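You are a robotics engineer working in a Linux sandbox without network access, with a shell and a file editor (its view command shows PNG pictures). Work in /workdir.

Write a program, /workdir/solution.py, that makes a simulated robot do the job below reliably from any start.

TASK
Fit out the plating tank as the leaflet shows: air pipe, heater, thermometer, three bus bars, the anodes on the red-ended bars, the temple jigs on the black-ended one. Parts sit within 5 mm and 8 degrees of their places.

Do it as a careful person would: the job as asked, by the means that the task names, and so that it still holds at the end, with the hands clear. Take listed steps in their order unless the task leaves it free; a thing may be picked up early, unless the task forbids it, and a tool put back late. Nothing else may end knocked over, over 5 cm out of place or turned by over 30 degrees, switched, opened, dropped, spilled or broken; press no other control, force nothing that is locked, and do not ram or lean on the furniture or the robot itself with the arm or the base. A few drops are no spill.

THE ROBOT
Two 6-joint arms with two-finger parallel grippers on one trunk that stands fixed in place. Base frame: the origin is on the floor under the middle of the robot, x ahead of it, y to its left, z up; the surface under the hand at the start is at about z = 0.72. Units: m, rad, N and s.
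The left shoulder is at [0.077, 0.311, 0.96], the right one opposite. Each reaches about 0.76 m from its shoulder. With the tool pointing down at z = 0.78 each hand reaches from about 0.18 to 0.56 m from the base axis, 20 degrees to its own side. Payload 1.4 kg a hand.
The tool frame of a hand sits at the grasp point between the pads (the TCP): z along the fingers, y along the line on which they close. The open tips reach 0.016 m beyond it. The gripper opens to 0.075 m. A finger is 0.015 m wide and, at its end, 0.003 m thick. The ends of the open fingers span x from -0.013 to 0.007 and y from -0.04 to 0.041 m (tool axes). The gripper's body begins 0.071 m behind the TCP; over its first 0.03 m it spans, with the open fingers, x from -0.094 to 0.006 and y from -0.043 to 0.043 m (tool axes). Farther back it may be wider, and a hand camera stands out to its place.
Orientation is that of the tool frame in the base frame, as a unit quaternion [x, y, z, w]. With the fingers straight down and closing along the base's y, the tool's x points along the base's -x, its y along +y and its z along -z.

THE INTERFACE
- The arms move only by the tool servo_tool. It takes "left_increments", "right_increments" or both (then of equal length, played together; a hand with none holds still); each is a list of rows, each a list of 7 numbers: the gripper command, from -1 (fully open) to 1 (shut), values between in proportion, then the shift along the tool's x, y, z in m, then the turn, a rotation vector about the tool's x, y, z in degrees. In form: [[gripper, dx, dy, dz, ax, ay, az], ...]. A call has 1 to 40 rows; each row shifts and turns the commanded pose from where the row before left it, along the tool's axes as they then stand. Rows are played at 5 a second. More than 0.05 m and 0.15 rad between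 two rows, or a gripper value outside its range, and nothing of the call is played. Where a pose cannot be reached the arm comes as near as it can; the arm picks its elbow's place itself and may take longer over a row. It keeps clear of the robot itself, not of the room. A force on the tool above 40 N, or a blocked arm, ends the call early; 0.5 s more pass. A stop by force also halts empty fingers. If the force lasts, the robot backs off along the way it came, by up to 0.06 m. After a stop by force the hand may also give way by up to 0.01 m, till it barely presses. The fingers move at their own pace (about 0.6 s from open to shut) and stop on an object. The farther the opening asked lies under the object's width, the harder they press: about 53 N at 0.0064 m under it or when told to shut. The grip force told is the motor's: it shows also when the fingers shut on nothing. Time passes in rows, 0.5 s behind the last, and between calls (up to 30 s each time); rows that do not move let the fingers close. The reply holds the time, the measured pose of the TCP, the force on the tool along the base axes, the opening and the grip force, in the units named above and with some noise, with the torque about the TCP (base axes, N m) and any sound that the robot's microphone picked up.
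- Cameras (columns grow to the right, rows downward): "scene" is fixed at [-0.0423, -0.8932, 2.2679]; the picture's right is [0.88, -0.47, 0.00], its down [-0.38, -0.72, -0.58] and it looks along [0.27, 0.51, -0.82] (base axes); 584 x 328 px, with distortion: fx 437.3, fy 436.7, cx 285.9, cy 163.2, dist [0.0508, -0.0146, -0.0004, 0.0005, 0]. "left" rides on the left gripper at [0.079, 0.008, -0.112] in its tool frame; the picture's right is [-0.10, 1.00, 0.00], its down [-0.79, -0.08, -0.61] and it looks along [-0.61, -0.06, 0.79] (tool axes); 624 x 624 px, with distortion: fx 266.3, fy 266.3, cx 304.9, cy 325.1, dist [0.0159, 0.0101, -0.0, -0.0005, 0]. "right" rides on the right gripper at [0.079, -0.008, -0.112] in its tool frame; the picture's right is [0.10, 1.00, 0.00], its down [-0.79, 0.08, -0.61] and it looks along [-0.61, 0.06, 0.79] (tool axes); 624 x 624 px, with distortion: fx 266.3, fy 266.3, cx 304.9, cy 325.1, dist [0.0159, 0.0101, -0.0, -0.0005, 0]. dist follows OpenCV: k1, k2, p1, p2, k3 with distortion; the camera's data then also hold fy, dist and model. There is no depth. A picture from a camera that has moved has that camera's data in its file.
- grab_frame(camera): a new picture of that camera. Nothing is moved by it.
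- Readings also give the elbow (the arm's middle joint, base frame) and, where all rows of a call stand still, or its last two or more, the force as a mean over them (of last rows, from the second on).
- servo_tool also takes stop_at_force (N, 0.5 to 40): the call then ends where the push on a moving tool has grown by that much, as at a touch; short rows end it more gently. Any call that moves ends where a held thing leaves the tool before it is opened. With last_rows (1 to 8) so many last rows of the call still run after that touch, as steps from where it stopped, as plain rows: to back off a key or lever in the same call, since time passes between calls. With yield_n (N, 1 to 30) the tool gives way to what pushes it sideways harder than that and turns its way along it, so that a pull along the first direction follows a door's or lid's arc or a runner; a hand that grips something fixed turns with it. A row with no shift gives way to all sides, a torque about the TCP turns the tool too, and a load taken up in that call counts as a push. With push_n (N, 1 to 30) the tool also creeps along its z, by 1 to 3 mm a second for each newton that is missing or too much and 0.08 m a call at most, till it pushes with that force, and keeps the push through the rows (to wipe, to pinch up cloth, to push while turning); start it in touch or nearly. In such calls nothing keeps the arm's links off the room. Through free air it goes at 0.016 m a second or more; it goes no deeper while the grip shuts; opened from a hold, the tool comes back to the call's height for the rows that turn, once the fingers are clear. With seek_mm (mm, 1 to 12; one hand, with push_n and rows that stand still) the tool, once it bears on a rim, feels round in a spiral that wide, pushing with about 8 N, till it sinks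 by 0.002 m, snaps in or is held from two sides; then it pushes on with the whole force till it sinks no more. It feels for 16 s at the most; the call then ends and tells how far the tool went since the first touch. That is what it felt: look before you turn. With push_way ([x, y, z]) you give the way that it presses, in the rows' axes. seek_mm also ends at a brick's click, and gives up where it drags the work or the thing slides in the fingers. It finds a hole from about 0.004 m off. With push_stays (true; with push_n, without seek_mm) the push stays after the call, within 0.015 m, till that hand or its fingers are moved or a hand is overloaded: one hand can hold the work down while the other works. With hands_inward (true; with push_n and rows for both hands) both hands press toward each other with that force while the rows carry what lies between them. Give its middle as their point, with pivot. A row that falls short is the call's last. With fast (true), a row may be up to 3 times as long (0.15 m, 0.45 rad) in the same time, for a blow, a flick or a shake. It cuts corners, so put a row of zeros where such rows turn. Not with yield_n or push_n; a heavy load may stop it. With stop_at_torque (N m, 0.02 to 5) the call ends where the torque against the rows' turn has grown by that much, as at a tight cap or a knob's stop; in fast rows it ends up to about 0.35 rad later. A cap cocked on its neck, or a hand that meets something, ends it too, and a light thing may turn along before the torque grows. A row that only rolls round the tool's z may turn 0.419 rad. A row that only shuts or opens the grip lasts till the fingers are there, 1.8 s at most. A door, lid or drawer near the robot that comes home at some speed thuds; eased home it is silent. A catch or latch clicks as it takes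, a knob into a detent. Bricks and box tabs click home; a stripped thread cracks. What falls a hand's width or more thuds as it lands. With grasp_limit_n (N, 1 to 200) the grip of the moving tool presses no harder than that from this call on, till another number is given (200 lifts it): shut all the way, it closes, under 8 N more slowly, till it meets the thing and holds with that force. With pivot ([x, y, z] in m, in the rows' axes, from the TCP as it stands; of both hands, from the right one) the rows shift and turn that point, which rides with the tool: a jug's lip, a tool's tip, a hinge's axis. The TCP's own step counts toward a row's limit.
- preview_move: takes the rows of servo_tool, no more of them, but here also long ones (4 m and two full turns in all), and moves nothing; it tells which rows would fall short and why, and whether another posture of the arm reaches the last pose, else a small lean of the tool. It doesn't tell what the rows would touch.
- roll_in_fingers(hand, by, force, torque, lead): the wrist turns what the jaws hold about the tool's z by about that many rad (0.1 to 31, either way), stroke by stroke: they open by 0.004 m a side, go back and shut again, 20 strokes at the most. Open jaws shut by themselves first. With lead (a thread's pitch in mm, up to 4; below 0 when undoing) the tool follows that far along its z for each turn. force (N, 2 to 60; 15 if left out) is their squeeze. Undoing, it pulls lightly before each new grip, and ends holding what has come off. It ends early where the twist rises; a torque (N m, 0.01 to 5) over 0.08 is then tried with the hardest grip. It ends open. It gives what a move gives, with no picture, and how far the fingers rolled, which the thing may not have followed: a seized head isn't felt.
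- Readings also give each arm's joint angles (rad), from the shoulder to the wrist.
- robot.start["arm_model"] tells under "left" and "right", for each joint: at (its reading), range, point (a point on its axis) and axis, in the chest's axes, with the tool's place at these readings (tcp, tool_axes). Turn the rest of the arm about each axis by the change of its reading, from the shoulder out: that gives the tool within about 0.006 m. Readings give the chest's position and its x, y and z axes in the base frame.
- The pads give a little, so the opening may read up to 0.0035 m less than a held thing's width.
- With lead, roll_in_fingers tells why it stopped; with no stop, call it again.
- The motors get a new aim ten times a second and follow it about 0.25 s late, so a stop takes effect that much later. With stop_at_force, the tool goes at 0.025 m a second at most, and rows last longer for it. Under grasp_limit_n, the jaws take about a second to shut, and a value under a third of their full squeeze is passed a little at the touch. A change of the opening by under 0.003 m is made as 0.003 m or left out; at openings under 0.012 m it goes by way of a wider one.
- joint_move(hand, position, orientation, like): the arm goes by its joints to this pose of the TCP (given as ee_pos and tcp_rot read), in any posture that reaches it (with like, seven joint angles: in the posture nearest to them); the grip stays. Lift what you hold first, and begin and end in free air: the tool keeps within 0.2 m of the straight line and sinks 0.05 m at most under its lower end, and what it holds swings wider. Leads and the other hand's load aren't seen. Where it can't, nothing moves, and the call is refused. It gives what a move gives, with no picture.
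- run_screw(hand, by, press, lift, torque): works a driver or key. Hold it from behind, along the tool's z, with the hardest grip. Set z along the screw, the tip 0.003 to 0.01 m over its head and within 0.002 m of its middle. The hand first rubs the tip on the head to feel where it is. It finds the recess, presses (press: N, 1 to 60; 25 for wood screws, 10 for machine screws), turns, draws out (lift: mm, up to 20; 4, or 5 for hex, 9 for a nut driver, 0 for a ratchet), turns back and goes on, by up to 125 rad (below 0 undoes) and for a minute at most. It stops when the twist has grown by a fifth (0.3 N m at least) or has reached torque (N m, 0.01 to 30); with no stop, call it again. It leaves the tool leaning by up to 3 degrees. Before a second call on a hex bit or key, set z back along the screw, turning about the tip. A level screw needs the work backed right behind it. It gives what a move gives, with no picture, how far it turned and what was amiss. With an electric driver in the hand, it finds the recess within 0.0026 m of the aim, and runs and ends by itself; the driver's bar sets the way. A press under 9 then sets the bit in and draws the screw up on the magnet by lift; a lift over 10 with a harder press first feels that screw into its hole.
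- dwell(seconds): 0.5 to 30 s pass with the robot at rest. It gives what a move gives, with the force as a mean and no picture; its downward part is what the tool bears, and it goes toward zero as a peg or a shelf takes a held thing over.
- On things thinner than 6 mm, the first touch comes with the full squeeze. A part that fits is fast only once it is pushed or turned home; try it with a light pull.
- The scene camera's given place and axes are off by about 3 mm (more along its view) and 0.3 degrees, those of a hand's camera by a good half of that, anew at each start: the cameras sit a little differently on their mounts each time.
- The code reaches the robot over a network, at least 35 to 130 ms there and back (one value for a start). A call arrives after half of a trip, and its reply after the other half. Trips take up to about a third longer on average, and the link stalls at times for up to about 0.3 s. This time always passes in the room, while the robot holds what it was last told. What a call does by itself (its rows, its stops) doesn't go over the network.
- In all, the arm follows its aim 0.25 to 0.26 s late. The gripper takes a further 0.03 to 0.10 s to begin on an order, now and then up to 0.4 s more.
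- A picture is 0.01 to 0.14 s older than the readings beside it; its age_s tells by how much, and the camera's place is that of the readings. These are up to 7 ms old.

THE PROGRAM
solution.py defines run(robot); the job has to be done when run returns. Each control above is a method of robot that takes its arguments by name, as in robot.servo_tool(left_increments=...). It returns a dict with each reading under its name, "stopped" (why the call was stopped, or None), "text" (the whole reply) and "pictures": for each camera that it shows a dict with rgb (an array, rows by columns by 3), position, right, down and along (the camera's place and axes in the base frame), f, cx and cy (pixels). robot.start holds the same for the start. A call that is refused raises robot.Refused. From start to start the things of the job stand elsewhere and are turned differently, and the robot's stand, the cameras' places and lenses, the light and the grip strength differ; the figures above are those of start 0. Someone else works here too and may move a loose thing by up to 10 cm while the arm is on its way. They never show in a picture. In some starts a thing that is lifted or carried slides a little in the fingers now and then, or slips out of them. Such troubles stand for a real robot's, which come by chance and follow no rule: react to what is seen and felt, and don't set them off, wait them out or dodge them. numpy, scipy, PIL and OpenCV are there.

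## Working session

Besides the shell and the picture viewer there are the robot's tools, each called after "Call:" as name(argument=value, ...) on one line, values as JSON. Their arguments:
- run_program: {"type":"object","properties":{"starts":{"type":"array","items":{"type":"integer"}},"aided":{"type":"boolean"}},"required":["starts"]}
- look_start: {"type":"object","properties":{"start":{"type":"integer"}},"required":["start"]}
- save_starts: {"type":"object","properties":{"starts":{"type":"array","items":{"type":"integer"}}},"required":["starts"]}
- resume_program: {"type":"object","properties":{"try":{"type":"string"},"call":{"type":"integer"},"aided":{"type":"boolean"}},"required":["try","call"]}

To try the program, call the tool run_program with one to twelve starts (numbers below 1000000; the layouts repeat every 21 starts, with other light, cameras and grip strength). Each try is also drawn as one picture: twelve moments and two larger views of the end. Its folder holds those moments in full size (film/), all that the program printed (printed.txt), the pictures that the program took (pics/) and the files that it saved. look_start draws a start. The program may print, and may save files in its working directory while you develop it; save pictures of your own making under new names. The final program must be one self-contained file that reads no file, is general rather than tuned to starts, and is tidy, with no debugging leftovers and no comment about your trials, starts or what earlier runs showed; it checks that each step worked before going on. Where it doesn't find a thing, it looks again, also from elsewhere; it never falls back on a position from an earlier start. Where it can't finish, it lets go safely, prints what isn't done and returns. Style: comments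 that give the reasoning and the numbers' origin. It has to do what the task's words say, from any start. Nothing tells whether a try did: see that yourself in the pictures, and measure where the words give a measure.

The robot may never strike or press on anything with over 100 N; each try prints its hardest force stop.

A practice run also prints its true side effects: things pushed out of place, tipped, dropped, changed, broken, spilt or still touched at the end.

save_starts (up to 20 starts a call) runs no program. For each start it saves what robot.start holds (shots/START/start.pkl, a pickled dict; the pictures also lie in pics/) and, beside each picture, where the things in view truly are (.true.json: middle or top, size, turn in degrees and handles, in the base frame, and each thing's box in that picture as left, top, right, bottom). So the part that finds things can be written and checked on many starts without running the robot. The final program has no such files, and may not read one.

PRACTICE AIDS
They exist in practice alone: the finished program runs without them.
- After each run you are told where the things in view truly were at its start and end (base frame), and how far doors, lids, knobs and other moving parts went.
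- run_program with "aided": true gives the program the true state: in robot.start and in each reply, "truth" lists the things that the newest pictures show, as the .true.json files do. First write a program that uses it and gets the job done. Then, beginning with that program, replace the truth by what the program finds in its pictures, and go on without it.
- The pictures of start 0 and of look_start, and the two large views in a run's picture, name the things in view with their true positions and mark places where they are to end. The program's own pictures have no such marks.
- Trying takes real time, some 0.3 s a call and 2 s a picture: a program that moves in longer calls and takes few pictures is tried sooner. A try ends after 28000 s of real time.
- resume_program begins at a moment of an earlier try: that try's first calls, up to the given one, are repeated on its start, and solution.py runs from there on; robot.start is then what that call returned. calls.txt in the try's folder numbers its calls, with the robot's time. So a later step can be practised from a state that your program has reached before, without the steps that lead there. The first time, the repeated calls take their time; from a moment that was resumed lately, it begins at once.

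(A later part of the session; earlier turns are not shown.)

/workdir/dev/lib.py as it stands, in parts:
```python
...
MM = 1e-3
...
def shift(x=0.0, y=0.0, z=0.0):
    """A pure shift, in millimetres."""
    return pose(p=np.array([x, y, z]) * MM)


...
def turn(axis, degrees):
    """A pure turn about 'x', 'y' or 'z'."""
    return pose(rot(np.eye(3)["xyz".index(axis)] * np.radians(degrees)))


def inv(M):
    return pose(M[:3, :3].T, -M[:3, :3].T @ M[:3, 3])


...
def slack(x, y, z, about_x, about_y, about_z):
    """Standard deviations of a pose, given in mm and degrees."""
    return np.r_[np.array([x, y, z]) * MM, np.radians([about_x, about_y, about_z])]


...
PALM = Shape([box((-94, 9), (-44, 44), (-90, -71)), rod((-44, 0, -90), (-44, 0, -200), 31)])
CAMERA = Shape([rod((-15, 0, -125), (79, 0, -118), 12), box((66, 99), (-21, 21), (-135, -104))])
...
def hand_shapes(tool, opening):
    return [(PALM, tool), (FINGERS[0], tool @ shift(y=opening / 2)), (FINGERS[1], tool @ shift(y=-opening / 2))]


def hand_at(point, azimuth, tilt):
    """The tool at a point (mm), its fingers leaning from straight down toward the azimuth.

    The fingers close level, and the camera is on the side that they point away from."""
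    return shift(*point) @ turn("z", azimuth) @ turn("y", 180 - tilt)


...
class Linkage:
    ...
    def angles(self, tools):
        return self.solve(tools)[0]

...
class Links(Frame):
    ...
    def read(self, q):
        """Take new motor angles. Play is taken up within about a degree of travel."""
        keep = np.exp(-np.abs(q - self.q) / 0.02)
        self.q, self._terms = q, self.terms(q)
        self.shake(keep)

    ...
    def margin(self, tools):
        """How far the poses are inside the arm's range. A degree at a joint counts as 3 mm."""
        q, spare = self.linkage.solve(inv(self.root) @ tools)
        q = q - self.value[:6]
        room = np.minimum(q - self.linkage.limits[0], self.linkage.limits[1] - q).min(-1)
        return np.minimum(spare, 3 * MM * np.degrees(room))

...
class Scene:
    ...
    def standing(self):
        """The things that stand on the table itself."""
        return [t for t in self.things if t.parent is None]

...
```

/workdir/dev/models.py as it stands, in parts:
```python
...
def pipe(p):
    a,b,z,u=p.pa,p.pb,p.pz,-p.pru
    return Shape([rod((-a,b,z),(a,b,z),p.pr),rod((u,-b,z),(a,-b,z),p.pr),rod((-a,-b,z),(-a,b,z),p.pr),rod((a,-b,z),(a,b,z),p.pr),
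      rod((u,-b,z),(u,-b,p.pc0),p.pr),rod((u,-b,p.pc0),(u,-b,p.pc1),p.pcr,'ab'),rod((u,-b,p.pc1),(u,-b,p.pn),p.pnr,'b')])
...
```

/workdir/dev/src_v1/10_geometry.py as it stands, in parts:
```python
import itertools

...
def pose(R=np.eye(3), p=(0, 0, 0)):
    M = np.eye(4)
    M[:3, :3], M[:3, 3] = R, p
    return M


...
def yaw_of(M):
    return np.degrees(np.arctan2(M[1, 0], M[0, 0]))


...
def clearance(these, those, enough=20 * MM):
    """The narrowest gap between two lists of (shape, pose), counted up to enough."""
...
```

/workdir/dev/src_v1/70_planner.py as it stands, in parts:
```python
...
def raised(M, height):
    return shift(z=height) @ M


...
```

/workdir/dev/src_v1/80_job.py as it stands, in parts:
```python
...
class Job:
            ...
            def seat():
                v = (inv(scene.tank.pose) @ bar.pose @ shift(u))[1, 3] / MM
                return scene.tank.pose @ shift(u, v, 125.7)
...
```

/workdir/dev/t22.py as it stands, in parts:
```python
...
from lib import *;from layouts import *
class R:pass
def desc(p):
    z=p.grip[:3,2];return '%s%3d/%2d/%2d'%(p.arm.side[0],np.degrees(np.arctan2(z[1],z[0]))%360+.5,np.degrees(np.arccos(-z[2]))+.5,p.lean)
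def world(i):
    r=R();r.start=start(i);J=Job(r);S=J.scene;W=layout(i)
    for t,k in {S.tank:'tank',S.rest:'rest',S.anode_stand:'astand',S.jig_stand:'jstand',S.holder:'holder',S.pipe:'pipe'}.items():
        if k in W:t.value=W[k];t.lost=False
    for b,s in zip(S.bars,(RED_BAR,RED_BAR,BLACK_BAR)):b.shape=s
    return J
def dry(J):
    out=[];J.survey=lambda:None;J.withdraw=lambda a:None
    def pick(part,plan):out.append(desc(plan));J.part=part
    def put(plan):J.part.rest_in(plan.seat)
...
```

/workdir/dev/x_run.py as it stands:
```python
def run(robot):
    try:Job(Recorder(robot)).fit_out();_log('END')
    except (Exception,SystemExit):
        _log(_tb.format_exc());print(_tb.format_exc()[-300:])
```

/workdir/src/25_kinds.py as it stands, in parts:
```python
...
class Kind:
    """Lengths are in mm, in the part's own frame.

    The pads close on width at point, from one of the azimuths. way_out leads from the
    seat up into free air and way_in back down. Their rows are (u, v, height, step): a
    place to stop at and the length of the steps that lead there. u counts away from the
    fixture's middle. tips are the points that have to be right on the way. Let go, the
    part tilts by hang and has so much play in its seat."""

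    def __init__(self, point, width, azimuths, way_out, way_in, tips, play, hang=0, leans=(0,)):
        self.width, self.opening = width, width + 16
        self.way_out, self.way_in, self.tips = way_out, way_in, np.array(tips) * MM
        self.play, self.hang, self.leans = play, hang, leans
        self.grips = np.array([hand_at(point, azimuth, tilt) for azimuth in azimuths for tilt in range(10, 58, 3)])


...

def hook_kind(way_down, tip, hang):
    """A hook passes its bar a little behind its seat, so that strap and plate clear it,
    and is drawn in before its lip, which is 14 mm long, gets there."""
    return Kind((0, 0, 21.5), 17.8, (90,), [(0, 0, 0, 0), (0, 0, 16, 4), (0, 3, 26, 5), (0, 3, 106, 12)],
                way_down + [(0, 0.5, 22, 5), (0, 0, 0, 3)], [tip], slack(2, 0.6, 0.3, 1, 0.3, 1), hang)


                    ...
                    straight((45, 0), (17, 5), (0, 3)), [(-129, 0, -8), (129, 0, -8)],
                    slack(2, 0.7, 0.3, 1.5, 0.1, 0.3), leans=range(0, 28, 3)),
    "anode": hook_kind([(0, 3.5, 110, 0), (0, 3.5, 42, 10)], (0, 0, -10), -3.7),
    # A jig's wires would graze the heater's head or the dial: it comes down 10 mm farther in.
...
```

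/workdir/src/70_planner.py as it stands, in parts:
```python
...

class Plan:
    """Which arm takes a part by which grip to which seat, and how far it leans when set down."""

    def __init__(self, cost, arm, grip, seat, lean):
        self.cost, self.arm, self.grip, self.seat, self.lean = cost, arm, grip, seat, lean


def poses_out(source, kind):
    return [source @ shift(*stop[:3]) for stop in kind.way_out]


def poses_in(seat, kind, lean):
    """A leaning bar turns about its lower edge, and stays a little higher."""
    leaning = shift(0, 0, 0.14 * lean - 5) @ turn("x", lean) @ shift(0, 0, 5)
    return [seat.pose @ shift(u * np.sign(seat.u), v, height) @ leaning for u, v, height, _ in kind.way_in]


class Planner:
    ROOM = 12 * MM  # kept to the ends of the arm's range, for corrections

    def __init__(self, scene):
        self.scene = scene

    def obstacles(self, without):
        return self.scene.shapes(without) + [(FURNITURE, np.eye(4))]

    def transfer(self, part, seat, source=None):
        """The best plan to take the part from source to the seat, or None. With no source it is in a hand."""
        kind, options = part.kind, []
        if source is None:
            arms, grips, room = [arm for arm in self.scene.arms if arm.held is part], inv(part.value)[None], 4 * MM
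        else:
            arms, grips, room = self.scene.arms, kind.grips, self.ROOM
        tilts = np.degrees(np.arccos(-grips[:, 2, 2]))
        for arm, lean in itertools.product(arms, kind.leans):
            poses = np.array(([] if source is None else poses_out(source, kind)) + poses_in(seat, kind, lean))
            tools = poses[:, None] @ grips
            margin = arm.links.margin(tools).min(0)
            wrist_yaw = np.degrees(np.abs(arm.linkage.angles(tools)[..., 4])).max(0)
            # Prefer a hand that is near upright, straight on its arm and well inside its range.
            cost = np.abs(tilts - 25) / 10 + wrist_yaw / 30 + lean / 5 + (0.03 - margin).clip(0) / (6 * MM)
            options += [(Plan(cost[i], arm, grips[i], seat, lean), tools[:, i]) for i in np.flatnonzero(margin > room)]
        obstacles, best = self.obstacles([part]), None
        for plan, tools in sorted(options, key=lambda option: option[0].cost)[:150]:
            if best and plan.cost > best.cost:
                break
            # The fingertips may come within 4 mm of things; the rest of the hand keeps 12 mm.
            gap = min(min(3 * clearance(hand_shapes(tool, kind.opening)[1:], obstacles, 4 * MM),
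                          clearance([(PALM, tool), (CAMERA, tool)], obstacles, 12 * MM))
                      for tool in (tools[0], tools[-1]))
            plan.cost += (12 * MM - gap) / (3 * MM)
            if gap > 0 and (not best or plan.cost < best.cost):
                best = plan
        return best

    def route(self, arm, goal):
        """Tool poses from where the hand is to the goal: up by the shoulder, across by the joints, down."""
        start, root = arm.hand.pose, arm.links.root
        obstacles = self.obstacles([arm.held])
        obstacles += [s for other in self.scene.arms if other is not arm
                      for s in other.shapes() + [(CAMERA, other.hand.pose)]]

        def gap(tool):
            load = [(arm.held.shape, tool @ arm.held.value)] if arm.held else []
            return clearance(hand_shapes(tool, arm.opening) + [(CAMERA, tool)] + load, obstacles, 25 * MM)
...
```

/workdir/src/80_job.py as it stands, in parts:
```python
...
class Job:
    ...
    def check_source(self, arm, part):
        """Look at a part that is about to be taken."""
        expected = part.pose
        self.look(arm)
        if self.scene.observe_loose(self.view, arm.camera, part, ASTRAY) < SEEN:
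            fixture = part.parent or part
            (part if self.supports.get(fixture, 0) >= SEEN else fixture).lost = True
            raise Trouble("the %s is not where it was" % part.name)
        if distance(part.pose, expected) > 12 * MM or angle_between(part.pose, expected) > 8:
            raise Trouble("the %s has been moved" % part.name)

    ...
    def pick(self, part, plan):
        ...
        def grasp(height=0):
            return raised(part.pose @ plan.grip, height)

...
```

```bash
cd /workdir && cat > dev/ed.py <<'E'
def sub(path,a,b,n=1):
    t=open('/workdir/'+path).read();assert t.count(a)>=1,(path,a);open('/workdir/'+path,'w').write(t.replace(a,b,n))
def cut(path,a,b,new):
    t=open('/workdir/'+path).read();i=t.index(a);j=t.index(b,i) if b else len(t);open('/workdir/'+path,'w').write(t[:i]+new+t[j:])
E
python3 - <<'E'
import sys;sys.path.insert(0,'/workdir/dev')
from ed import *
sub('src/25_kinds.py','''    part tilts by hang and has so much play in its seat."""

    def __init__(self, point, width, azimuths, way_out, way_in, tips, play, hang=0, leans=(0,)):''','''    part tilts by hang and has so much play in its seat. Where the reach is short, it may
    lean toward the robot by one of the leans, about a point pivots[n] below it at stop n."""

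    def __init__(self, point, width, azimuths, way_out, way_in, tips, play, hang=0, leans=(0,), pivots=()):''')
sub('src/25_kinds.py','self.play, self.hang, self.leans = play, hang, leans','self.play, self.hang, self.leans, self.pivots = play, hang, leans, pivots')
sub('src/25_kinds.py','range(10, 58, 3)','range(10, 66, 3)')
sub('src/25_kinds.py','def hook_kind(way_down, tip, hang):','def hook_kind(way_down, tip, hang, **leaning):')
sub('src/25_kinds.py','slack(2, 0.6, 0.3, 1, 0.3, 1), hang)','slack(2, 0.6, 0.3, 1, 0.3, 1), hang, **leaning)')
sub('src/25_kinds.py','leans=range(0, 28, 3))','leans=range(0, 35, 2), pivots=(5, 5, 5))')
sub('src/25_kinds.py','(0, 0, -10), -3.7),','(0, 0, -10), -3.7,\n                       leans=(0, 4, 8, 12), pivots=(110,)),')
cut('src/70_planner.py','def poses_in','class Planner','''def poses_in(seat, kind, lean):
    poses = [seat.pose @ shift(u * np.sign(seat.u), v, height) for u, v, height, _ in kind.way_in]
    for stop, depth in enumerate(kind.pivots):
        # A leaning bar cannot sink as far into its notches: 0.14 mm less a degree.
        poses[stop] = poses[stop] @ shift(z=0.14 * lean - depth) @ turn("x", lean) @ shift(z=depth)
    return poses


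''')
sub('src/70_planner.py','''    ROOM = 12 * MM  # kept to the ends of the arm's range, for corrections

''','')
sub('src/70_planner.py','inv(part.value)[None], 4 * MM','inv(part.value)[None], 2 * MM')
sub('src/70_planner.py','kind.grips, self.ROOM','kind.grips, 6 * MM  # kept to the ends of the range')
sub('src/70_planner.py','lean / 5 + (0.03 - margin).clip(0) / (6 * MM)','lean / 5 + ((0.035 - margin).clip(0) / 0.012) ** 2')
sub('dev/t22.py',"'%s%3d/%2d/%2d'%(p.arm.side[0],np.degrees(np.arctan2(z[1],z[0]))%360+.5,np.degrees(np.arccos(-z[2]))+.5,p.lean)","'%s%3d/%2d/%2d:%2d'%(p.arm.side[0],np.degrees(np.arctan2(z[1],z[0]))%360+.5,np.degrees(np.arccos(-z[2]))+.5,p.lean,1e3*p.arm.links.margin(np.array(poses_in(p.seat,K[0].kind,p.lean))@p.grip).min())")
sub('dev/t22.py',"def pick(part,plan):","def pick(part,plan):K[0]=part;")
sub('dev/t22.py',"class R:pass","class R:pass\nK=[0]")
E
bash dev/build.sh dev/rec.py dev/x_trace.py dev/x_run.py;OMP_NUM_THREADS=1 python3 dev/t22.py 0 3 4 5 7 9 19 20
```

```text
0 r110/46/ 0:28|l 60/37/ 0:28|r120/52/ 0:123|r180/28/18:27|r180/28/ 8:30|r180/25/ 0:35|l 90/61/ 4:17|l 90/49/ 4:36|l 90/55/ 0:36|l 90/37/ 0:37|r 90/37/ 0:45|r 90/49/ 0:36| 0.5s
3 r110/46/ 0:29|l 70/43/ 0:37|r120/49/ 0:121|NONE-bus barr180/28/ 6:30|r180/25/ 0:42|l 90/61/ 4: 9|l 90/52/ 4:35|l 90/55/ 0:31|l 90/46/ 0:61|r 90/31/ 0:28|r 90/49/ 0:38| 1.3s
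4 r110/52/ 0:36|l 70/46/ 0:29|r120/46/ 0:91|r180/28/22:31|r180/28/12:34|r180/25/ 2:30|l 90/43/ 0:35r 90/49/ 0:45|l 90/55/ 4:29|l 90/58/ 0:32|l 90/43/ 0:35|r 90/37/ 0:33|r 90/52/ 0:31| 0.4s
5 r120/43/ 0:39|l 70/46/ 0:31|r140/40/ 0:60|r180/28/16:29|r180/28/ 6:32|r180/25/ 0:45|l 90/46/ 0:34r 90/40/ 0:33|l 90/55/ 4:20|l 90/64/ 0:28|l 90/46/ 0:34|r 90/31/ 0:34|r 90/43/ 0:31| 0.4s
7 r110/49/ 0:32|l 80/52/ 0:30|r120/46/ 0:52|r180/28/28:31|r180/28/18:34|r180/25/ 8:32|l 90/52/ 0:30r 90/49/ 0:28|l 90/61/ 4:14|l 90/64/ 4:17|l 90/52/ 0:30|r 90/40/ 0:31|r 90/52/ 0:37| 0.5s
9 r 90/46/ 0:30|l 50/40/ 0:36|r110/46/ 0:51|r180/28/28:34|r180/28/16:29|r180/25/ 6:28|l 90/49/ 0:32r 90/49/ 0:35|l 90/55/ 4:20|l 90/64/ 8:13|l 90/49/ 0:32|r 90/40/ 0:38|r 90/46/ 0:35| 0.5s
19 l 50/46/ 0:36|l 80/52/ 0:27|r140/46/ 0:36|r180/28/26:29|r180/28/16:32|r180/25/ 6:30|r 90/61/ 0:80|l 90/61/ 4:13|l 90/64/ 4:20|l 90/52/ 0:30|r 90/40/ 0:36|r 90/49/ 0:28| 0.5s
20 r110/46/ 0:35|l 70/46/ 0:37|r110/40/ 0:27|r180/28/28:32|r180/28/18:35|r180/25/ 8:34|l 90/52/ 0:35r 90/49/ 0:31|l 90/58/ 4:19|l 90/64/ 8:12|l 90/52/ 0:35|r 90/40/ 0:35|r 90/49/ 0:39| 0.6s
```

```bash
cd /workdir && python3 - <<'E'
import sys;sys.path.insert(0,'/workdir/dev')
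from ed import *
sub('src/25_kinds.py','range(10, 66, 3)','range(10, 58, 3)')
cut('src/70_planner.py','''            options += [(Plan''','    def route','''            options += [(cost[i], i, arm, lean, tools[-1, i]) for i in np.flatnonzero(margin > room)]
        obstacles, best = self.obstacles([part]), None

        def gap(tool):
            """The fingertips should keep 4 mm from things, the rest of the hand 12 mm."""
            return min(3 * clearance(hand_shapes(tool, kind.opening)[1:], obstacles, 4 * MM),
                       clearance([(PALM, tool), (CAMERA, tool)], obstacles, 12 * MM))

        gap_at_source = functools.cache(lambda i: 12 * MM if source is None else gap(source @ grips[i]))
        for cost, i, arm, lean, seated in sorted(options, key=lambda option: option[0]):
            if best and cost > best.cost:
                break
            least = gap_at_source(i) > 0 and min(gap_at_source(i), gap(seated))
            cost += (12 * MM - least) / (3 * MM)
            if least > 0 and (not best or cost < best.cost):
                best = Plan(cost, arm, grips[i], seat, lean)
        return best

''')
sub('src/10_geometry.py','import itertools','import functools\nimport itertools')
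E
bash dev/build.sh dev/rec.py dev/x_trace.py dev/x_run.py;OMP_NUM_THREADS=1 python3 dev/t22.py 0 3 4 5 7 9 19 20; OMP_NUM_THREADS=1 python3 - <<'E'
import sys;sys.path.insert(0,'/workdir/dev')
from t22 import *
J=world(3);S=J.scene
for t in S.standing():print(t.name,(t.pose[:2,3]*1e3).round(),round(yaw_of(t.pose)))
b=S.bars[0];S.pipe.lost=True
for az in (0,180):
  for tilt in range(10,58,6):
    G=b.pose@hand_at((0,0,6),az,tilt);ob=J.planner.obstacles([b])
    print(az,tilt,[round(1e3*clearance([s],ob),1) for s in hand_shapes(G,22)+[(CAMERA,G)]],[round(1e3*a.links.margin(G)) for a in J.arms])
E
```

```text
0 r110/46/ 0:28|l 60/37/ 0:28|r120/52/ 0:123|r180/28/18:27|r180/28/ 8:30|r180/25/ 0:35|l 90/37/ 0:37r 90/43/ 0:33|l 90/49/ 4:36|l 90/55/ 0:36|l 90/37/ 0:37|r 90/37/ 0:45|r 90/49/ 0:36| 0.4s
3 r110/46/ 0:29|l 70/43/ 0:37|r120/49/ 0:121|l  0/37/30:28|r180/28/ 6:30|r180/25/ 0:42|l 90/40/ 0:38r 90/43/ 0:39|l 90/52/ 4:35|l 90/55/ 0:31|l 90/46/ 0:61|r 90/31/ 0:28|r 90/49/ 0:38| 0.9s
4 r110/52/ 0:36|l 70/46/ 0:29|r120/46/ 0:91|r180/28/22:31|r180/28/12:34|r180/25/ 2:30|l 90/43/ 0:35r 90/49/ 0:45|l 90/55/ 4:29|l 90/52/ 4:31|l 90/43/ 0:35|r 90/37/ 0:33|r 90/52/ 0:31| 0.3s
5 r120/43/ 0:39|l 70/46/ 0:31|r140/40/ 0:60|r180/28/16:29|r180/28/ 6:32|r180/25/ 0:45|l 90/46/ 0:34r 90/40/ 0:33|l 90/55/ 4:20|l 90/55/ 8:21|l 90/46/ 0:34|r 90/31/ 0:34|r 90/43/ 0:31| 0.4s
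7 r110/49/ 0:32|l 80/52/ 0:30|r120/46/ 0:52|r180/28/28:31|r180/28/18:34|r180/25/ 8:32|l 90/52/ 0:30r 90/49/ 0:28|l 90/52/ 0:30r 90/55/ 4:34|l 90/52/ 0:30r 90/46/ 0:94|l 90/52/ 0:30|r 90/40/ 0:31|r 90/52/ 0:37| 0.5s
9 r 90/46/ 0:30|l 50/40/ 0:36|r110/46/ 0:51|r180/28/28:34|r180/28/16:29|r180/25/ 6:28|l 90/49/ 0:32r 90/49/ 0:35|l 90/55/ 4:20|l 90/49/ 0:32r 90/40/ 0:79|l 90/49/ 0:32|r 90/40/ 0:38|r 90/46/ 0:35| 0.5s
19 l 50/46/ 0:36|l 80/52/ 0:27|r140/46/ 0:36|r180/28/26:29|r180/28/16:32|r180/25/ 6:30|l 90/52/ 0:30r 90/49/ 0:34|l 90/52/ 0:30r 90/52/ 4:25|l 90/52/ 0:30r 90/46/ 0:98|l 90/52/ 0:30|r 90/40/ 0:36|r 90/49/ 0:28| 0.4s
20 r110/46/ 0:35|l 70/46/ 0:37|r110/40/ 0:27|r180/28/28:32|r180/28/18:35|r180/25/ 8:34|l 90/52/ 0:35r 90/49/ 0:31|l 90/55/ 4: 8|l 90/52/ 0:35r 90/43/ 0:88|l 90/52/ 0:35|r 90/40/ 0:35|r 90/49/ 0:39| 0.4s
tank [543. -65.] -96
anode stand [559. 206.] -126
jig stand [ 521. -300.] -94
heater holder [402. 235.] -78
bar rest [383. -74.] -90
air pipe [ 363. -422.] -94
0 10 [np.float64(-6.1), np.float64(3.2), np.float64(4.6), 20.0] [20, -10]
0 16 [np.float64(-3.5), np.float64(3.9), np.float64(4.4), 20.0] [39, -18]
0 22 [np.float64(-1.8), np.float64(3.8), np.float64(4.3), 20.0] [57, -27]
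0 28 [np.float64(-0.5), np.float64(4.0), np.float64(4.5), 20.0] [75, -37]
0 34 [np.float64(0.5), np.float64(4.5), np.float64(4.8), 20.0] [92, -47]
0 40 [np.float64(1.5), np.float64(3.9), np.float64(5.3), np.float64(10.0)] [108, -59]
0 46 [np.float64(2.4), np.float64(5.9), np.float64(6.0), np.float64(3.4)] [123, -71]
0 52 [np.float64(3.2), np.float64(5.1), np.float64(6.5), np.float64(3.4)] [137, -85]
180 10 [np.float64(-1.0), np.float64(4.6), np.float64(4.2), np.float64(12.1)] [-54, 115]
180 16 [np.float64(-1.9), np.float64(4.4), np.float64(4.4), np.float64(11.5)] [-60, 129]
180 22 [np.float64(-2.8), np.float64(4.3), np.float64(3.8), np.float64(11.4)] [-67, 142]
180 28 [np.float64(-3.7), np.float64(4.5), np.float64(4.0), np.float64(11.5)] [-74, 154]
180 34 [np.float64(-3.9), np.float64(4.8), np.float64(4.5), np.float64(11.5)] [-82, 165]
180 40 [np.float64(-4.0), np.float64(5.3), np.float64(3.9), np.float64(10.0)] [-91, 155]
180 46 [np.float64(-3.9), np.float64(6.0), np.float64(5.4), np.float64(3.4)] [-101, 137]
180 52 [np.float64(-3.9), np.float64(6.5), np.float64(4.9), np.float64(3.4)] [-111, 119]
```

```bash
cd /workdir && python3 - <<'E'
import sys;sys.path.insert(0,'/workdir/dev')
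from ed import *
sub('src/25_kinds.py','''stop n."""

    def __init__(self, point, width, azimuths, way_out, way_in, tips, play, hang=0, leans=(0,), pivots=()):''','''stop n.
    Where room is short, the pads may tip it toward the robot by one of the skews as they close."""

    def __init__(self, point, width, azimuths, way_out, way_in, tips, play, hang=0, leans=(0,), pivots=(), skews=(0,)):''')
sub('src/25_kinds.py','self.leans, self.pivots = play, hang, leans, pivots','self.leans, self.pivots, self.skews = play, hang, leans, pivots, skews')
sub('src/25_kinds.py','pivots=(5, 5, 5))','pivots=(5, 5, 5), skews=(0, 6, 12))')
cut('src/70_planner.py','class Plan:','def poses_out','''# Which arm takes a part by which grip to which seat. For skew and lean, see Kind.
Plan = collections.namedtuple("Plan", "cost arm grip skew lean seat")


''')
cut('src/70_planner.py','''        kind, options = part.kind, []''','    def route','''        kind, options = part.kind, []
        if source is None:
            arms, grips, skews = [arm for arm in self.scene.arms if arm.held is part], inv(part.value)[None], (0,)
        else:
            arms, grips, skews = self.scene.arms, kind.grips, kind.skews
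        tilts = np.degrees(np.arccos(-grips[:, 2, 2]))
        for arm, skew, lean in itertools.product(arms, skews, kind.leans):
            poses = [] if source is None else poses_out(source @ turn("x", skew), kind)
            tools = np.array(poses + poses_in(seat, kind, lean))[:, None] @ grips
            margin = arm.links.margin(tools).min(0)
            wrist_yaw = np.degrees(np.abs(arm.linkage.angles(tools)[..., 4])).max(0)
            # Prefer a hand that is near upright, straight on its arm and well inside its range.
            costs = np.abs(tilts - 25) / 10 + wrist_yaw / 30 + (skew + lean) / 5 + ((0.035 - margin).clip(0) / 0.012) ** 2
            options += [(Plan(costs[i], arm, grips[i], skew, lean, seat), i, tools[-1, i])
                        for i in np.flatnonzero(margin > (2 * MM if source is None else 6 * MM))]
        obstacles, best = self.obstacles([part]), None

        def gap(tool):
            """The fingertips should keep 4 mm from things, the rest of the hand 12 mm."""
            return min(3 * clearance(hand_shapes(tool, kind.opening)[1:], obstacles, 4 * MM),
                       clearance([(PALM, tool), (CAMERA, tool)], obstacles, 12 * MM))

        @functools.cache
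        def gap_at_source(i, skew):
            return 12 * MM if source is None else gap(source @ turn("x", skew) @ grips[i])

        for plan, i, seated in sorted(options, key=lambda option: option[0].cost):
            if best and plan.cost > best.cost:
                break
            least = gap_at_source(i, plan.skew) > 0 and min(gap_at_source(i, plan.skew), gap(seated))
            plan = plan._replace(cost=plan.cost + (12 * MM - least) / (2 * MM))
            if least > 0 and (not best or plan.cost < best.cost):
                best = plan
        return best

''')
sub('src/10_geometry.py','import functools','import collections\nimport functools')
sub('src/80_job.py','raised(part.pose @ plan.grip, height)','part.pose @ turn("x", plan.skew) @ shift(z=height) @ plan.grip')
sub('src/80_job.py','''        fixture = part.parent
''','''        fixture, part.value = part.parent, part.value @ turn("x", plan.skew)
''')
sub('dev/t22.py',"p.lean,1e3","p.lean+100*p.skew,1e3")
E
bash dev/build.sh dev/rec.py dev/x_trace.py dev/x_run.py;OMP_NUM_THREADS=1 python3 dev/t22.py $(seq 0 20) | cut -d'|' -f4-6,13-
```

```text
r180/28/18:27|r180/28/ 8:30|r180/25/ 0:35| 0.6s
r180/28/22:28|r180/28/12:30|r180/25/ 2:31
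r180/28/22:27|r180/28/12:30|r180/25/ 2:29| 0.7s
r180/25/618:29|r180/28/ 6:30|r180/25/ 0:42| 2.4s
r180/28/22:31|r180/28/12:34|r180/25/ 2:30| 0.5s
r180/28/16:29|r180/28/ 6:32|r180/25/ 0:45| 0.5s
r180/28/24:32|r180/28/14:35|r180/25/ 4:33| 0.5s
r180/28/28:31|r180/28/18:34|r180/25/ 8:32| 0.6s
r180/19/22:31|r180/28/ 6:28|r180/25/ 0:40| 0.7s
r180/28/28:34|r180/28/16:29|r180/25/ 6:28| 0.6s
r180/28/20:31|r180/28/10:34|r180/25/ 0:31| 0.6s
r180/25/624:32|r180/28/12:29|r180/25/ 2:28| 1.4s
r180/25/620:28|r180/28/10:34|r180/25/ 0:33| 1.4s
r180/28/16:31|r180/28/ 6:34|r180/25/ 0:47
r180/25/16:28|r180/28/ 6:35|r180/25/ 0:50| 1.1s
r180/28/16:30|r180/28/ 6:33|r180/25/ 0:45| 0.5s
r180/28/16:30|r180/28/ 6:33|r180/25/ 0:49| 0.7s
r180/28/22:32|r180/28/12:35|r180/25/ 2:33| 0.5s
r180/31/22:29|r180/28/12:28|r180/25/ 2:27| 0.8s
r180/28/26:29|r180/28/16:32|r180/25/ 6:30| 0.6s
r180/28/28:32|r180/28/18:35|r180/25/ 8:34| 0.6s
```

Call:
run_program(starts=[0,3,5,7], aided=true)

```text
start 0: the program ran to its end; ended at 370 s after 326 calls; force stops 0; side effects: none; picture: runs/017_start0/film.png
truly, at the start (base frame, m): plating tank middle [0.54, -0.045, 0.779], turned -92.0 degrees; air pipe middle [0.418, -0.337, 0.797], turned -85.0 degrees; rod heater middle [0.391, 0.276, 0.799], turned -73.0 degrees; stem thermometer middle [0.406, 0.228, 0.795], turned -73.0 degrees; red-ended bus bar middle [0.362, -0.046, 0.74], turned -88.0 degrees; black-ended bus bar middle [0.332, -0.047, 0.74], turned -88.0 degrees; red-ended bus bar middle [0.392, -0.045, 0.74], turned -88.0 degrees; nickel anode middle [0.501, 0.244, 0.805], turned -89.0 degrees; nickel anode middle [0.502, 0.17, 0.805], turned -89.0 degrees; nickel anode middle [0.571, 0.245, 0.805], turned -89.0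 degrees; nickel anode middle [0.572, 0.171, 0.805], turned -89.0 degrees; temple jig middle [0.54, -0.376, 0.805], turned -62.0 degrees; temple jig middle [0.602, -0.343, 0.805], turned -62.0 degrees; bar rest middle [0.362, -0.046, 0.729], turned -88.0 degrees; heater holder middle [0.399, 0.252, 0.772], turned -73.0 degrees; jig stand middle [0.571, -0.359, 0.78], turned -62.0 degrees
truly, at the end (base frame, m): plating tank middle [0.54, -0.045, 0.779], turned -92.0 degrees; air pipe middle [0.539, -0.029, 0.805], turned -92.0 degrees; rod heater middle [0.571, 0.065, 0.813], turned -93.0 degrees; stem thermometer middle [0.563, -0.157, 0.809], turned -89.0 degrees; red-ended bus bar middle [0.362, -0.046, 0.74], turned -88.0 degrees; black-ended bus bar middle [0.332, -0.047, 0.74], turned -88.0 degrees; red-ended bus bar middle [0.393, -0.048, 0.74], turned -88.0 degrees; nickel anode middle [0.501, 0.244, 0.805], turned -89.0 degrees; nickel anode middle [0.502, 0.17, 0.805], turned -89.0 degrees; nickel anode middle [0.571, 0.245, 0.805], turned -89.0 degrees; nickel anode middle [0.572, 0.171, 0.805], turned -89.0 degrees; temple jig middle [0.54, -0.376, 0.805], turned -62.0 degrees; temple jig middle [0.602, -0.343, 0.805], turned -62.0 degrees; plating tank leaflet middle [0.791, -0.07, 0.973], turned -90.0 degrees; bar rest middle [0.362, -0.046, 0.729], turned -88.0 degrees; anode stand middle [0.536, 0.208, 0.78], turned -89.0 degrees
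the thermometer has slid in the fingers: trying again
the bus bar does not come free: trying again
the bus bar has fallen out of the hand: trying again
er(robot)).fit_out();_log('END')
        ~~~~~~~~~~~~~~~~~~~~~~~~~~~~^^
  File "solution.py", line 1583, in fit_out
    self.install(bar, Seat(tank, 0, v, 117.7))
    ~~~~~~~~~~~~^^^^^^^^^^^^^^^^^^^^^^^^^^^^^^
  File "solution.py", line 1562, in install
    raise SystemExit("lost")
SystemExit: lost

start 3: the program ran to its end; ended at 1225 s after 1156 calls; force stops 0; side effects: none; picture: runs/017_start3/film.png
truly, at the start (base frame, m): plating tank middle [0.543, -0.065, 0.779], turned -96.0 degrees; air pipe middle [0.363, -0.406, 0.797], turned -94.0 degrees; rod heater middle [0.397, 0.26, 0.799], turned -78.0 degrees; stem thermometer middle [0.408, 0.211, 0.795], turned -78.0 degrees; red-ended bus bar middle [0.383, -0.074, 0.74], turned -90.0 degrees; black-ended bus bar middle [0.353, -0.074, 0.74], turned -90.0 degrees; red-ended bus bar middle [0.413, -0.074, 0.74], turned -90.0 degrees; nickel anode middle [0.553, 0.256, 0.805], turned -126.0 degrees; nickel anode middle [0.509, 0.196, 0.805], turned -126.0 degrees; nickel anode middle [0.61, 0.215, 0.805], turned -126.0 degrees; nickel anode middle [0.566, 0.155, 0.805], turned -126.0 degrees; temple jig middle [0.485, -0.297, 0.805], turned -94.0 degrees; temple jig middle [0.555, -0.302, 0.805], turned -94.0 degrees; bar rest middle [0.383, -0.074, 0.729], turned -90.0 degrees; heater holder middle [0.402, 0.235, 0.772], turned -78.0 degrees; jig stand middle [0.521, -0.3, 0.78], turned -94.0 degrees
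truly, at the end (base frame, m): plating tank middle [0.543, -0.065, 0.779], turned -96.0 degrees; air pipe middle [0.544, -0.049, 0.805], turned -96.0 degrees; rod heater middle [0.581, 0.042, 0.813], turned -97.0 degrees; stem thermometer middle [0.558, -0.178, 0.809], turned -96.0 degrees; red-ended bus bar middle [0.495, -0.061, 0.838], turned -96.0 degrees; black-ended bus bar middle [0.543, -0.065, 0.838], turned -96.0 degrees; red-ended bus bar middle [0.591, -0.07, 0.838], turned -96.0 degrees; nickel anode middle [0.596, -0.019, 0.813], turned -96.0 degrees; nickel anode middle [0.586, -0.118, 0.813], turned -96.0 degrees; nickel anode middle [0.5, -0.013, 0.813], turned -96.0 degrees; nickel anode middle [0.49, -0.111, 0.813], turned -96.0 degrees; temple jig middle [0.537, -0.124, 0.813], turned -96.0 degrees; temple jig middle [0.549, -0.006, 0.813], turned -96.0 degrees; plating tank leaflet middle [0.791, -0.07, 0.973], turned -90.0 degrees; bar rest middle [0.384, -0.074, 0.729], turned -90.0 degrees; anode stand middle [0.56, 0.212, 0.78], turned -125.0 degrees
the anode is held up on its way in: trying again

start 5: the program ran to its end; ended at 1078 s after 1008 calls; force stops 0; side effects: none; picture: runs/017_start5/film.png
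truly, at the start (base frame, m): plating tank middle [0.551, -0.099, 0.779], turned -95.0 degrees; air pipe middle [0.375, -0.407, 0.797], turned -93.0 degrees; rod heater middle [0.406, 0.205, 0.799], turned -120.0 degrees; stem thermometer middle [0.381, 0.161, 0.795], turned -120.0 degrees; red-ended bus bar middle [0.36, -0.088, 0.74], turned -91.0 degrees; black-ended bus bar middle [0.33, -0.088, 0.74], turned -91.0 degrees; red-ended bus bar middle [0.39, -0.088, 0.74], turned -91.0 degrees; nickel anode middle [0.55, 0.236, 0.805], turned -118.0 degrees; nickel anode middle [0.516, 0.171, 0.805], turned -118.0 degrees; nickel anode middle [0.613, 0.204, 0.805], turned -118.0 degrees; nickel anode middle [0.578, 0.138, 0.805], turned -118.0 degrees; temple jig middle [0.504, -0.365, 0.805], turned -86.0 degrees; temple jig middle [0.574, -0.36, 0.805], turned -86.0 degrees; bar rest middle [0.36, -0.088, 0.729], turned -91.0 degrees; heater holder middle [0.393, 0.183, 0.772], turned -120.0 degrees; jig stand middle [0.539, -0.363, 0.78], turned -86.0 degrees
truly, at the end (base frame, m): plating tank middle [0.551, -0.098, 0.779], turned -95.0 degrees; air pipe middle [0.551, -0.082, 0.805], turned -95.0 degrees; rod heater middle [0.588, 0.009, 0.813], turned -95.0 degrees; stem thermometer middle [0.567, -0.211, 0.809], turned -92.0 degrees; red-ended bus bar middle [0.503, -0.093, 0.838], turned -95.0 degrees; black-ended bus bar middle [0.551, -0.099, 0.838], turned -95.0 degrees; red-ended bus bar middle [0.599, -0.105, 0.838], turned -95.0 degrees; nickel anode middle [0.604, -0.053, 0.813], turned -95.0 degrees; nickel anode middle [0.594, -0.153, 0.813], turned -95.0 degrees; nickel anode middle [0.586, 0.197, 0.805], turned -120.0 degrees; nickel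 anode middle [0.498, -0.143, 0.813], turned -95.0 degrees; temple jig middle [0.504, -0.365, 0.805], turned -86.0 degrees; temple jig middle [0.574, -0.36, 0.805], turned -86.0 degrees; anode stand middle [0.534, 0.176, 0.78], turned -120.0 degrees; heater holder middle [0.393, 0.183, 0.772], turned -120.0 degrees; plating tank leaflet middle [0.794, -0.083, 0.973], turned -91.0 degrees
the thermometer has slid in the fingers: trying again
the bus bar is held up on its way in: trying again
the bus bar is held up on its way in: trying again
the bus bar is held up on its way in: trying again
the bus bar is held up on its way in: trying again
the anode does not come free: trying again
the anode is not where it was: trying again
~~~~~~~~~~~~~^^
  File "solution.py", line 1585, in fit_out
    self.install(anode, BarSeat(tank, bar, u), [BarSeat(tank, near, -50)])
    ~~~~~~~~~~~~^^^^^^^^^^^^^^^^^^^^^^^^^^^^^^^^^^^^^^^^^^^^^^^^^^^^^^^^^^
  File "solution.py", line 1562, in install
    raise SystemExit("lost")
SystemExit: lost

start 7: the program ran to its end; ended at 1143 s after 1105 calls; force stops 0; side effects: none; picture: runs/017_start7/film.png
truly, at the start (base frame, m): plating tank middle [0.593, -0.086, 0.779], turned -90.0 degrees; air pipe middle [0.43, -0.398, 0.797], turned -91.0 degrees; rod heater middle [0.394, 0.23, 0.799], turned -104.0 degrees; stem thermometer middle [0.382, 0.181, 0.795], turned -104.0 degrees; red-ended bus bar middle [0.383, -0.06, 0.74], turned -101.0 degrees; black-ended bus bar middle [0.354, -0.054, 0.74], turned -101.0 degrees; red-ended bus bar middle [0.412, -0.066, 0.74], turned -101.0 degrees; nickel anode middle [0.503, 0.203, 0.805], turned -93.0 degrees; nickel anode middle [0.499, 0.129, 0.805], turned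 -93.0 degrees; nickel anode middle [0.573, 0.2, 0.805], turned -93.0 degrees; nickel anode middle [0.569, 0.126, 0.805], turned -93.0 degrees; temple jig middle [0.511, -0.319, 0.805], turned -89.0 degrees; temple jig middle [0.581, -0.317, 0.805], turned -89.0 degrees; bar rest middle [0.383, -0.06, 0.729], turned -101.0 degrees; heater holder middle [0.388, 0.206, 0.772], turned -104.0 degrees; jig stand middle [0.546, -0.318, 0.78], turned -89.0 degrees
truly, at the end (base frame, m): plating tank middle [0.593, -0.086, 0.779], turned -90.0 degrees; air pipe middle [0.591, -0.071, 0.805], turned -91.0 degrees; rod heater middle [0.617, 0.024, 0.813], turned -89.0 degrees; stem thermometer middle [0.619, -0.197, 0.809], turned -90.0 degrees; red-ended bus bar middle [0.545, -0.086, 0.838], turned -90.0 degrees; black-ended bus bar middle [0.593, -0.087, 0.838], turned -90.0 degrees; red-ended bus bar middle [0.641, -0.087, 0.838], turned -90.0 degrees; nickel anode middle [0.545, -0.036, 0.813], turned -90.0 degrees; nickel anode middle [0.641, -0.135, 0.813], turned -90.0 degrees; nickel anode middle [0.572, 0.2, 0.805], turned -93.0 degrees; nickel anode middle [0.569, 0.126, 0.805], turned -93.0 degrees; temple jig middle [0.511, -0.319, 0.805], turned -89.0 degrees; temple jig middle [0.581, -0.317, 0.805], turned -89.0 degrees; plating tank leaflet middle [0.793, -0.059, 0.973], turned -90.0 degrees; bar rest middle [0.38, -0.06, 0.729], turned -102.0 degrees; anode stand middle [0.536, 0.164, 0.78], turned -93.0 degrees
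the air pipe has slid in the fingers: trying again
the air pipe has slid in the fingers: trying again
the air pipe has slid in the fingers: trying again
the air pipe has slid in the fingers: trying again
the bus bar is held up on its way in: trying again
the bus bar is held up on its way in: trying again
the bus bar is held up on its way in: trying again
the anode has slid in the fingers: trying again
the anode has slid in the fingers: trying again
the anode is held up on its way in: trying again
the anode has slid in the fingers: trying again
the anode has slid in the fingers: trying again
the anode has slid in the fingers: trying again
the anode is held up on its way in: trying again
the anode is held up on its way in: trying again
the anode has been moved: trying again
no hand reaches with the anode: trying again
no hand reaches with the anode: trying again
no hand reaches with the anode: trying again
no hand reaches with the anode: trying again
no hand reaches with the anode: trying again
de, BarSeat(tank, bar, u), [BarSeat(tank, near, -50)])
    ~~~~~~~~~~~~^^^^^^^^^^^^^^^^^^^^^^^^^^^^^^^^^^^^^^^^^^^^^^^^^^^^^^^^^^
  File "solution.py", line 1573, in install
    raise Trouble("the %s would not go into its place" % part.name)
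<run_path>.Trouble: the anode would not go into its place
```

```bash
cd /workdir; cat > dev/tr.sh <<'E'
# tr.sh RUN from to [all]: trace lines between call numbers
awk -v a=$2 -v b=$3 -v all=$4 '{if($1 ~ /^[0-9]+$/)n=$1; if(n>=a&&n<=b&&(all!=""||($0!~/play/&&$0!~/LOOK/)))print (($1=="=")?n:"") $0}' /workdir/runs/$1/trace.txt | sed 's/  */ /g; s/-0\.0/0/g; s/\b0\.0\b/0/g' | cut -c1-190
E
bash dev/tr.sh 017_start0 0 400 | tail -42; bash dev/tr.sh 017_start0 312 330 all
```

```text
116 = heater 0.60 grip[0 -0.5 0.5][-0.1 0 0.1] true[-0.1 -0.6 0.9] tilt 0
133 = heater 0.62 grip[-0.1 -0.5 0.3][0 -0.2 0.1] true[0.2 -0.6 0.9] tilt 0
133 PUT heater tank u -111 v 26 lean 0
136 = heater 0.72 seat[-2.5 0.5 116.7][0.1 0.1 0.7] sd[0.4 0.6 0.4] grip[-0.1 -0.5 0.1][0.3 -0.2 0.1] true[-0.6 0.1 0] tilt 1
142 = heater 0.72 seat[1.2 0.7 105.6][0.2 0 0] sd[0.3 0.6 0.4] grip[0 -0.4 0][0.3 -0.2 0.2] true[-0.6 0.8 0.2] tilt 1
150 = heater 0.72 seat[1.5 -0.2 91.4][0.1 -0.1 -0.2] sd[0.3 0.5 0.3] grip[0 -0.1 0][0.3 -0.2 0.1] true[0.5 0 0.3] tilt 1
159 = heater 0.68 seat[0.4 0.2 75.4][0 0 -0.4] sd[0.3 0.5 0.3] grip[0 -0.1 -0.1][0.3 -0.2 0.1] true[0.2 -0.1 0.4] tilt 1
171 = heater 0.56 seat[-0.3 1.1 -0.3][-0.1 0 -0.4] sd[0.2 0.4 0.2] grip[-0.2 0.1 0][0.3 -0.2 0.1] true[0.3 0.3 0.1] tilt 0
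179 = heater 0.62 seat[-0.1 0.2 0][-0.2 -0.3 0] sd[0.3 0.4 0.2] grip[0.3 1.5 34.3][0.6 -0.3 -2.0] true[1.3 0.5 -0.3] tilt 0
182 PICK thermometer right az 120 tilt 49 lean 0
186 = thermometer 0.77 grip[-1.9 -2.0 86.9][0.2 -0.3 0] true[0.6 -0.8 2.0] tilt 0
189 = thermometer 0.57 grip[2.1 -1.2 28.7][0 -0.4 -0.4] true[0.7 -0.8 1.9] tilt 0
202 = thermometer 0.63 grip[-0.8 0.2 2.6][-0.2 0 0] true[0.8 -0.8 1.9] tilt 0
209 = thermometer 0.63 grip[0.1 0.1 -1.7][-0.1 -0.1 0.2] true[0.7 -0.5 1.4] tilt 0
226 = thermometer 0.71 grip[-0.5 0.9 7.2][-1.2 -0.5 0.2] true[1.0 -0.1 1.6] tilt 1
226 TROUBLE the thermometer has slid in the fingers
230 PUT thermometer tank u 111 v 26 lean 0
233 = thermometer 0.68 seat[1.8 -2.7 112.7][-0.4 -0.1 0] sd[0.6 0.8 0.4] grip[-0.8 1.2 7.3][-1.4 -0.5 0.2] true[1.3 0 1.8] tilt 1
241 = thermometer 0.69 seat[-1.0 2.6 108.4][0.1 0.1 0.2] sd[0.5 0.7 0.4] grip[-0.9 1.3 7.3][-1.4 -0.5 0.2] true[1.6 0.3 1.0] tilt 0
249 = thermometer 0.73 seat[0.4 0.7 93.4][0.3 0.1 0.1] sd[0.4 0.5 0.3] grip[-0.9 1.2 7.3][-1.5 -0.6 0.2] true[1.3 -0.3 1.0] tilt 0
258 = thermometer 0.76 seat[0.4 0 77.4][0.7 0 -0.1] sd[0.4 0.5 0.3] grip[-0.9 1.2 7.3][-1.5 -0.6 0.2] true[0.8 -0.3 1.1] tilt 1
270 = thermometer 0.66 seat[-0.3 0.2 0.3][1.1 -0.1 -0.2] sd[0.4 0.5 0.3] grip[-0.9 1.2 7.3][-1.5 -0.5 0.2] true[1.3 0 1.2] tilt 1
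278 = thermometer 0.72 seat[-0.1 0 0.1][0.1 -0.2 0] sd[0.4 0.4 0.2] grip[0.3 1.7 42.5][1.1 -1.0 -1.3] true[2.1 0.2 1.3] tilt 0
281 PICK bus bar right az 180 tilt 28 lean 18
284 = bus bar 0.87 grip[0.4 -2.0 183.1][-0.2 0 -0.1] true[1.0 -0.2 -0.1] tilt 0
287 = bus bar 0.78 grip[-0.4 -2.8 32.6][0.2 0.1 0.1] true[1.2 -0.2 -0.3] tilt 0
295 = bus bar 0.73 grip[-0.7 -2.2 -1.0][-0.6 0.1 0.1] true[1.2 -0.2 -0.3] tilt 0
303 = bus bar 0.81 grip[0.2 0 -1.8][-0.4 -0.1 0] true[1.3 0.4 -0.1] tilt 0
308 TROUBLE the bus bar does not come free
319 PUT bus bar tank u 0 v 48 lean 18
323 TROUBLE the bus bar has fallen out of the hand
Traceback (most recent call last):
 File "solution.py", line 1668, in run
 try:Job(Recorder(robot)).fit_out();_log('END')
 ~~~~~~~~~~~~~~~~~~~~~~~~~~~~^^
 File "solution.py", line 1583, in fit_out
 self.install(bar, Seat(tank, 0, v, 117.7))
 ~~~~~~~~~~~~^^^^^^^^^^^^^^^^^^^^^^^^^^^^^^
 File "solution.py", line 1562, in install
 raise SystemExit("lost")
SystemExit: lost

 312 r play1 at [388 -44 811] miss [0.3 0.2 0.4] [0.3 -0.5 0] trim [0.2 0.1 -0.3] F [1 -1 -3] w 0 
 313 r play1 at [387 -45 820] miss [0 -0.9 0] [0.3 -0.5 0] trim [0.1 0 -0.5] F [0 1 -4] w 0 
 314 r play1 at [388 -44 831] miss [0.1 0.2 0.5] [0.3 -0.5 0.1] trim [0.1 0.3 -0.5] F [1 -0 -4] w 0 
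 315 r play1 at [388 -44 840] miss [0.3 -0.3 0.2] [0.3 -0.5 0] trim [0 0.3 -0.7] F [-0 0 -3] w 0 
 316 r play1 at [387 -44 850] miss [0 -0.1 0] [0.3 -0.5 0.1] trim [-0.2 0.3 -0.8] F [0 1 -3] w 0 
 317 r play1 at [388 -44 860] miss [0.1 0.2 0.1] [0.3 -0.5 0.1] trim [-0.2 0.4 -0.8] F [0 0 -4] w 0 
 318 r play1 at [388 -44 870] miss [0.2 -0.1 0.4] [0.3 -0.5 0.1] trim [-0.2 0.3 -0.8] F [1 0 -4] w 0 
 319 r play1 at [388 -44 879] miss [0.2 -0.3 -0.1] [0.3 -0.5 0.1] trim [-0.3 0.3 -1.0] F [1 1 -4] w 0 
319 PUT bus bar tank u 0 v 48 lean 18
 321 r play27 at [582 -48 902] miss [-0.5 -1.9 2.1] [-0.3 -0.2 -0.1] trim [0 0 0] F [-3 -1 2] w 0 
 323 LOOK r tank 0.75 heate 0.89
323 TROUBLE the bus bar has fallen out of the hand
 324 r play1 at [584 -48 907] miss [-0.1 -0.9 -1.9] [-0.2 0.1 0] trim [-0.6 0.5 -0.7] F [3 1 -3] w 0 
 325 r play1 at [584 -48 912] miss [0 -0.4 -3.3] [-0.1 0 0] trim [-0.6 0.9 0] F [2 0 -2] w 0 
 326 r play1 at [584 -48 920] miss [-0.6 -0.9 -3.0] [-0.2 0 0] trim [-0.6 1.0 1.2] F [-0 0 -4] w 0 
Traceback (most recent call last):
 File "solution.py", line 1668, in run
 try:Job(Recorder(robot)).fit_out();_log('END')
 ~~~~~~~~~~~~~~~~~~~~~~~~~~~~^^
 File "solution.py", line 1583, in fit_out
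 self.install(bar, Seat(tank, 0, v, 117.7))
 ~~~~~~~~~~~~^^^^^^^^^^^^^^^^^^^^^^^^^^^^^^
 File "solution.py", line 1562, in install
 raise SystemExit("lost")
SystemExit: lost
```

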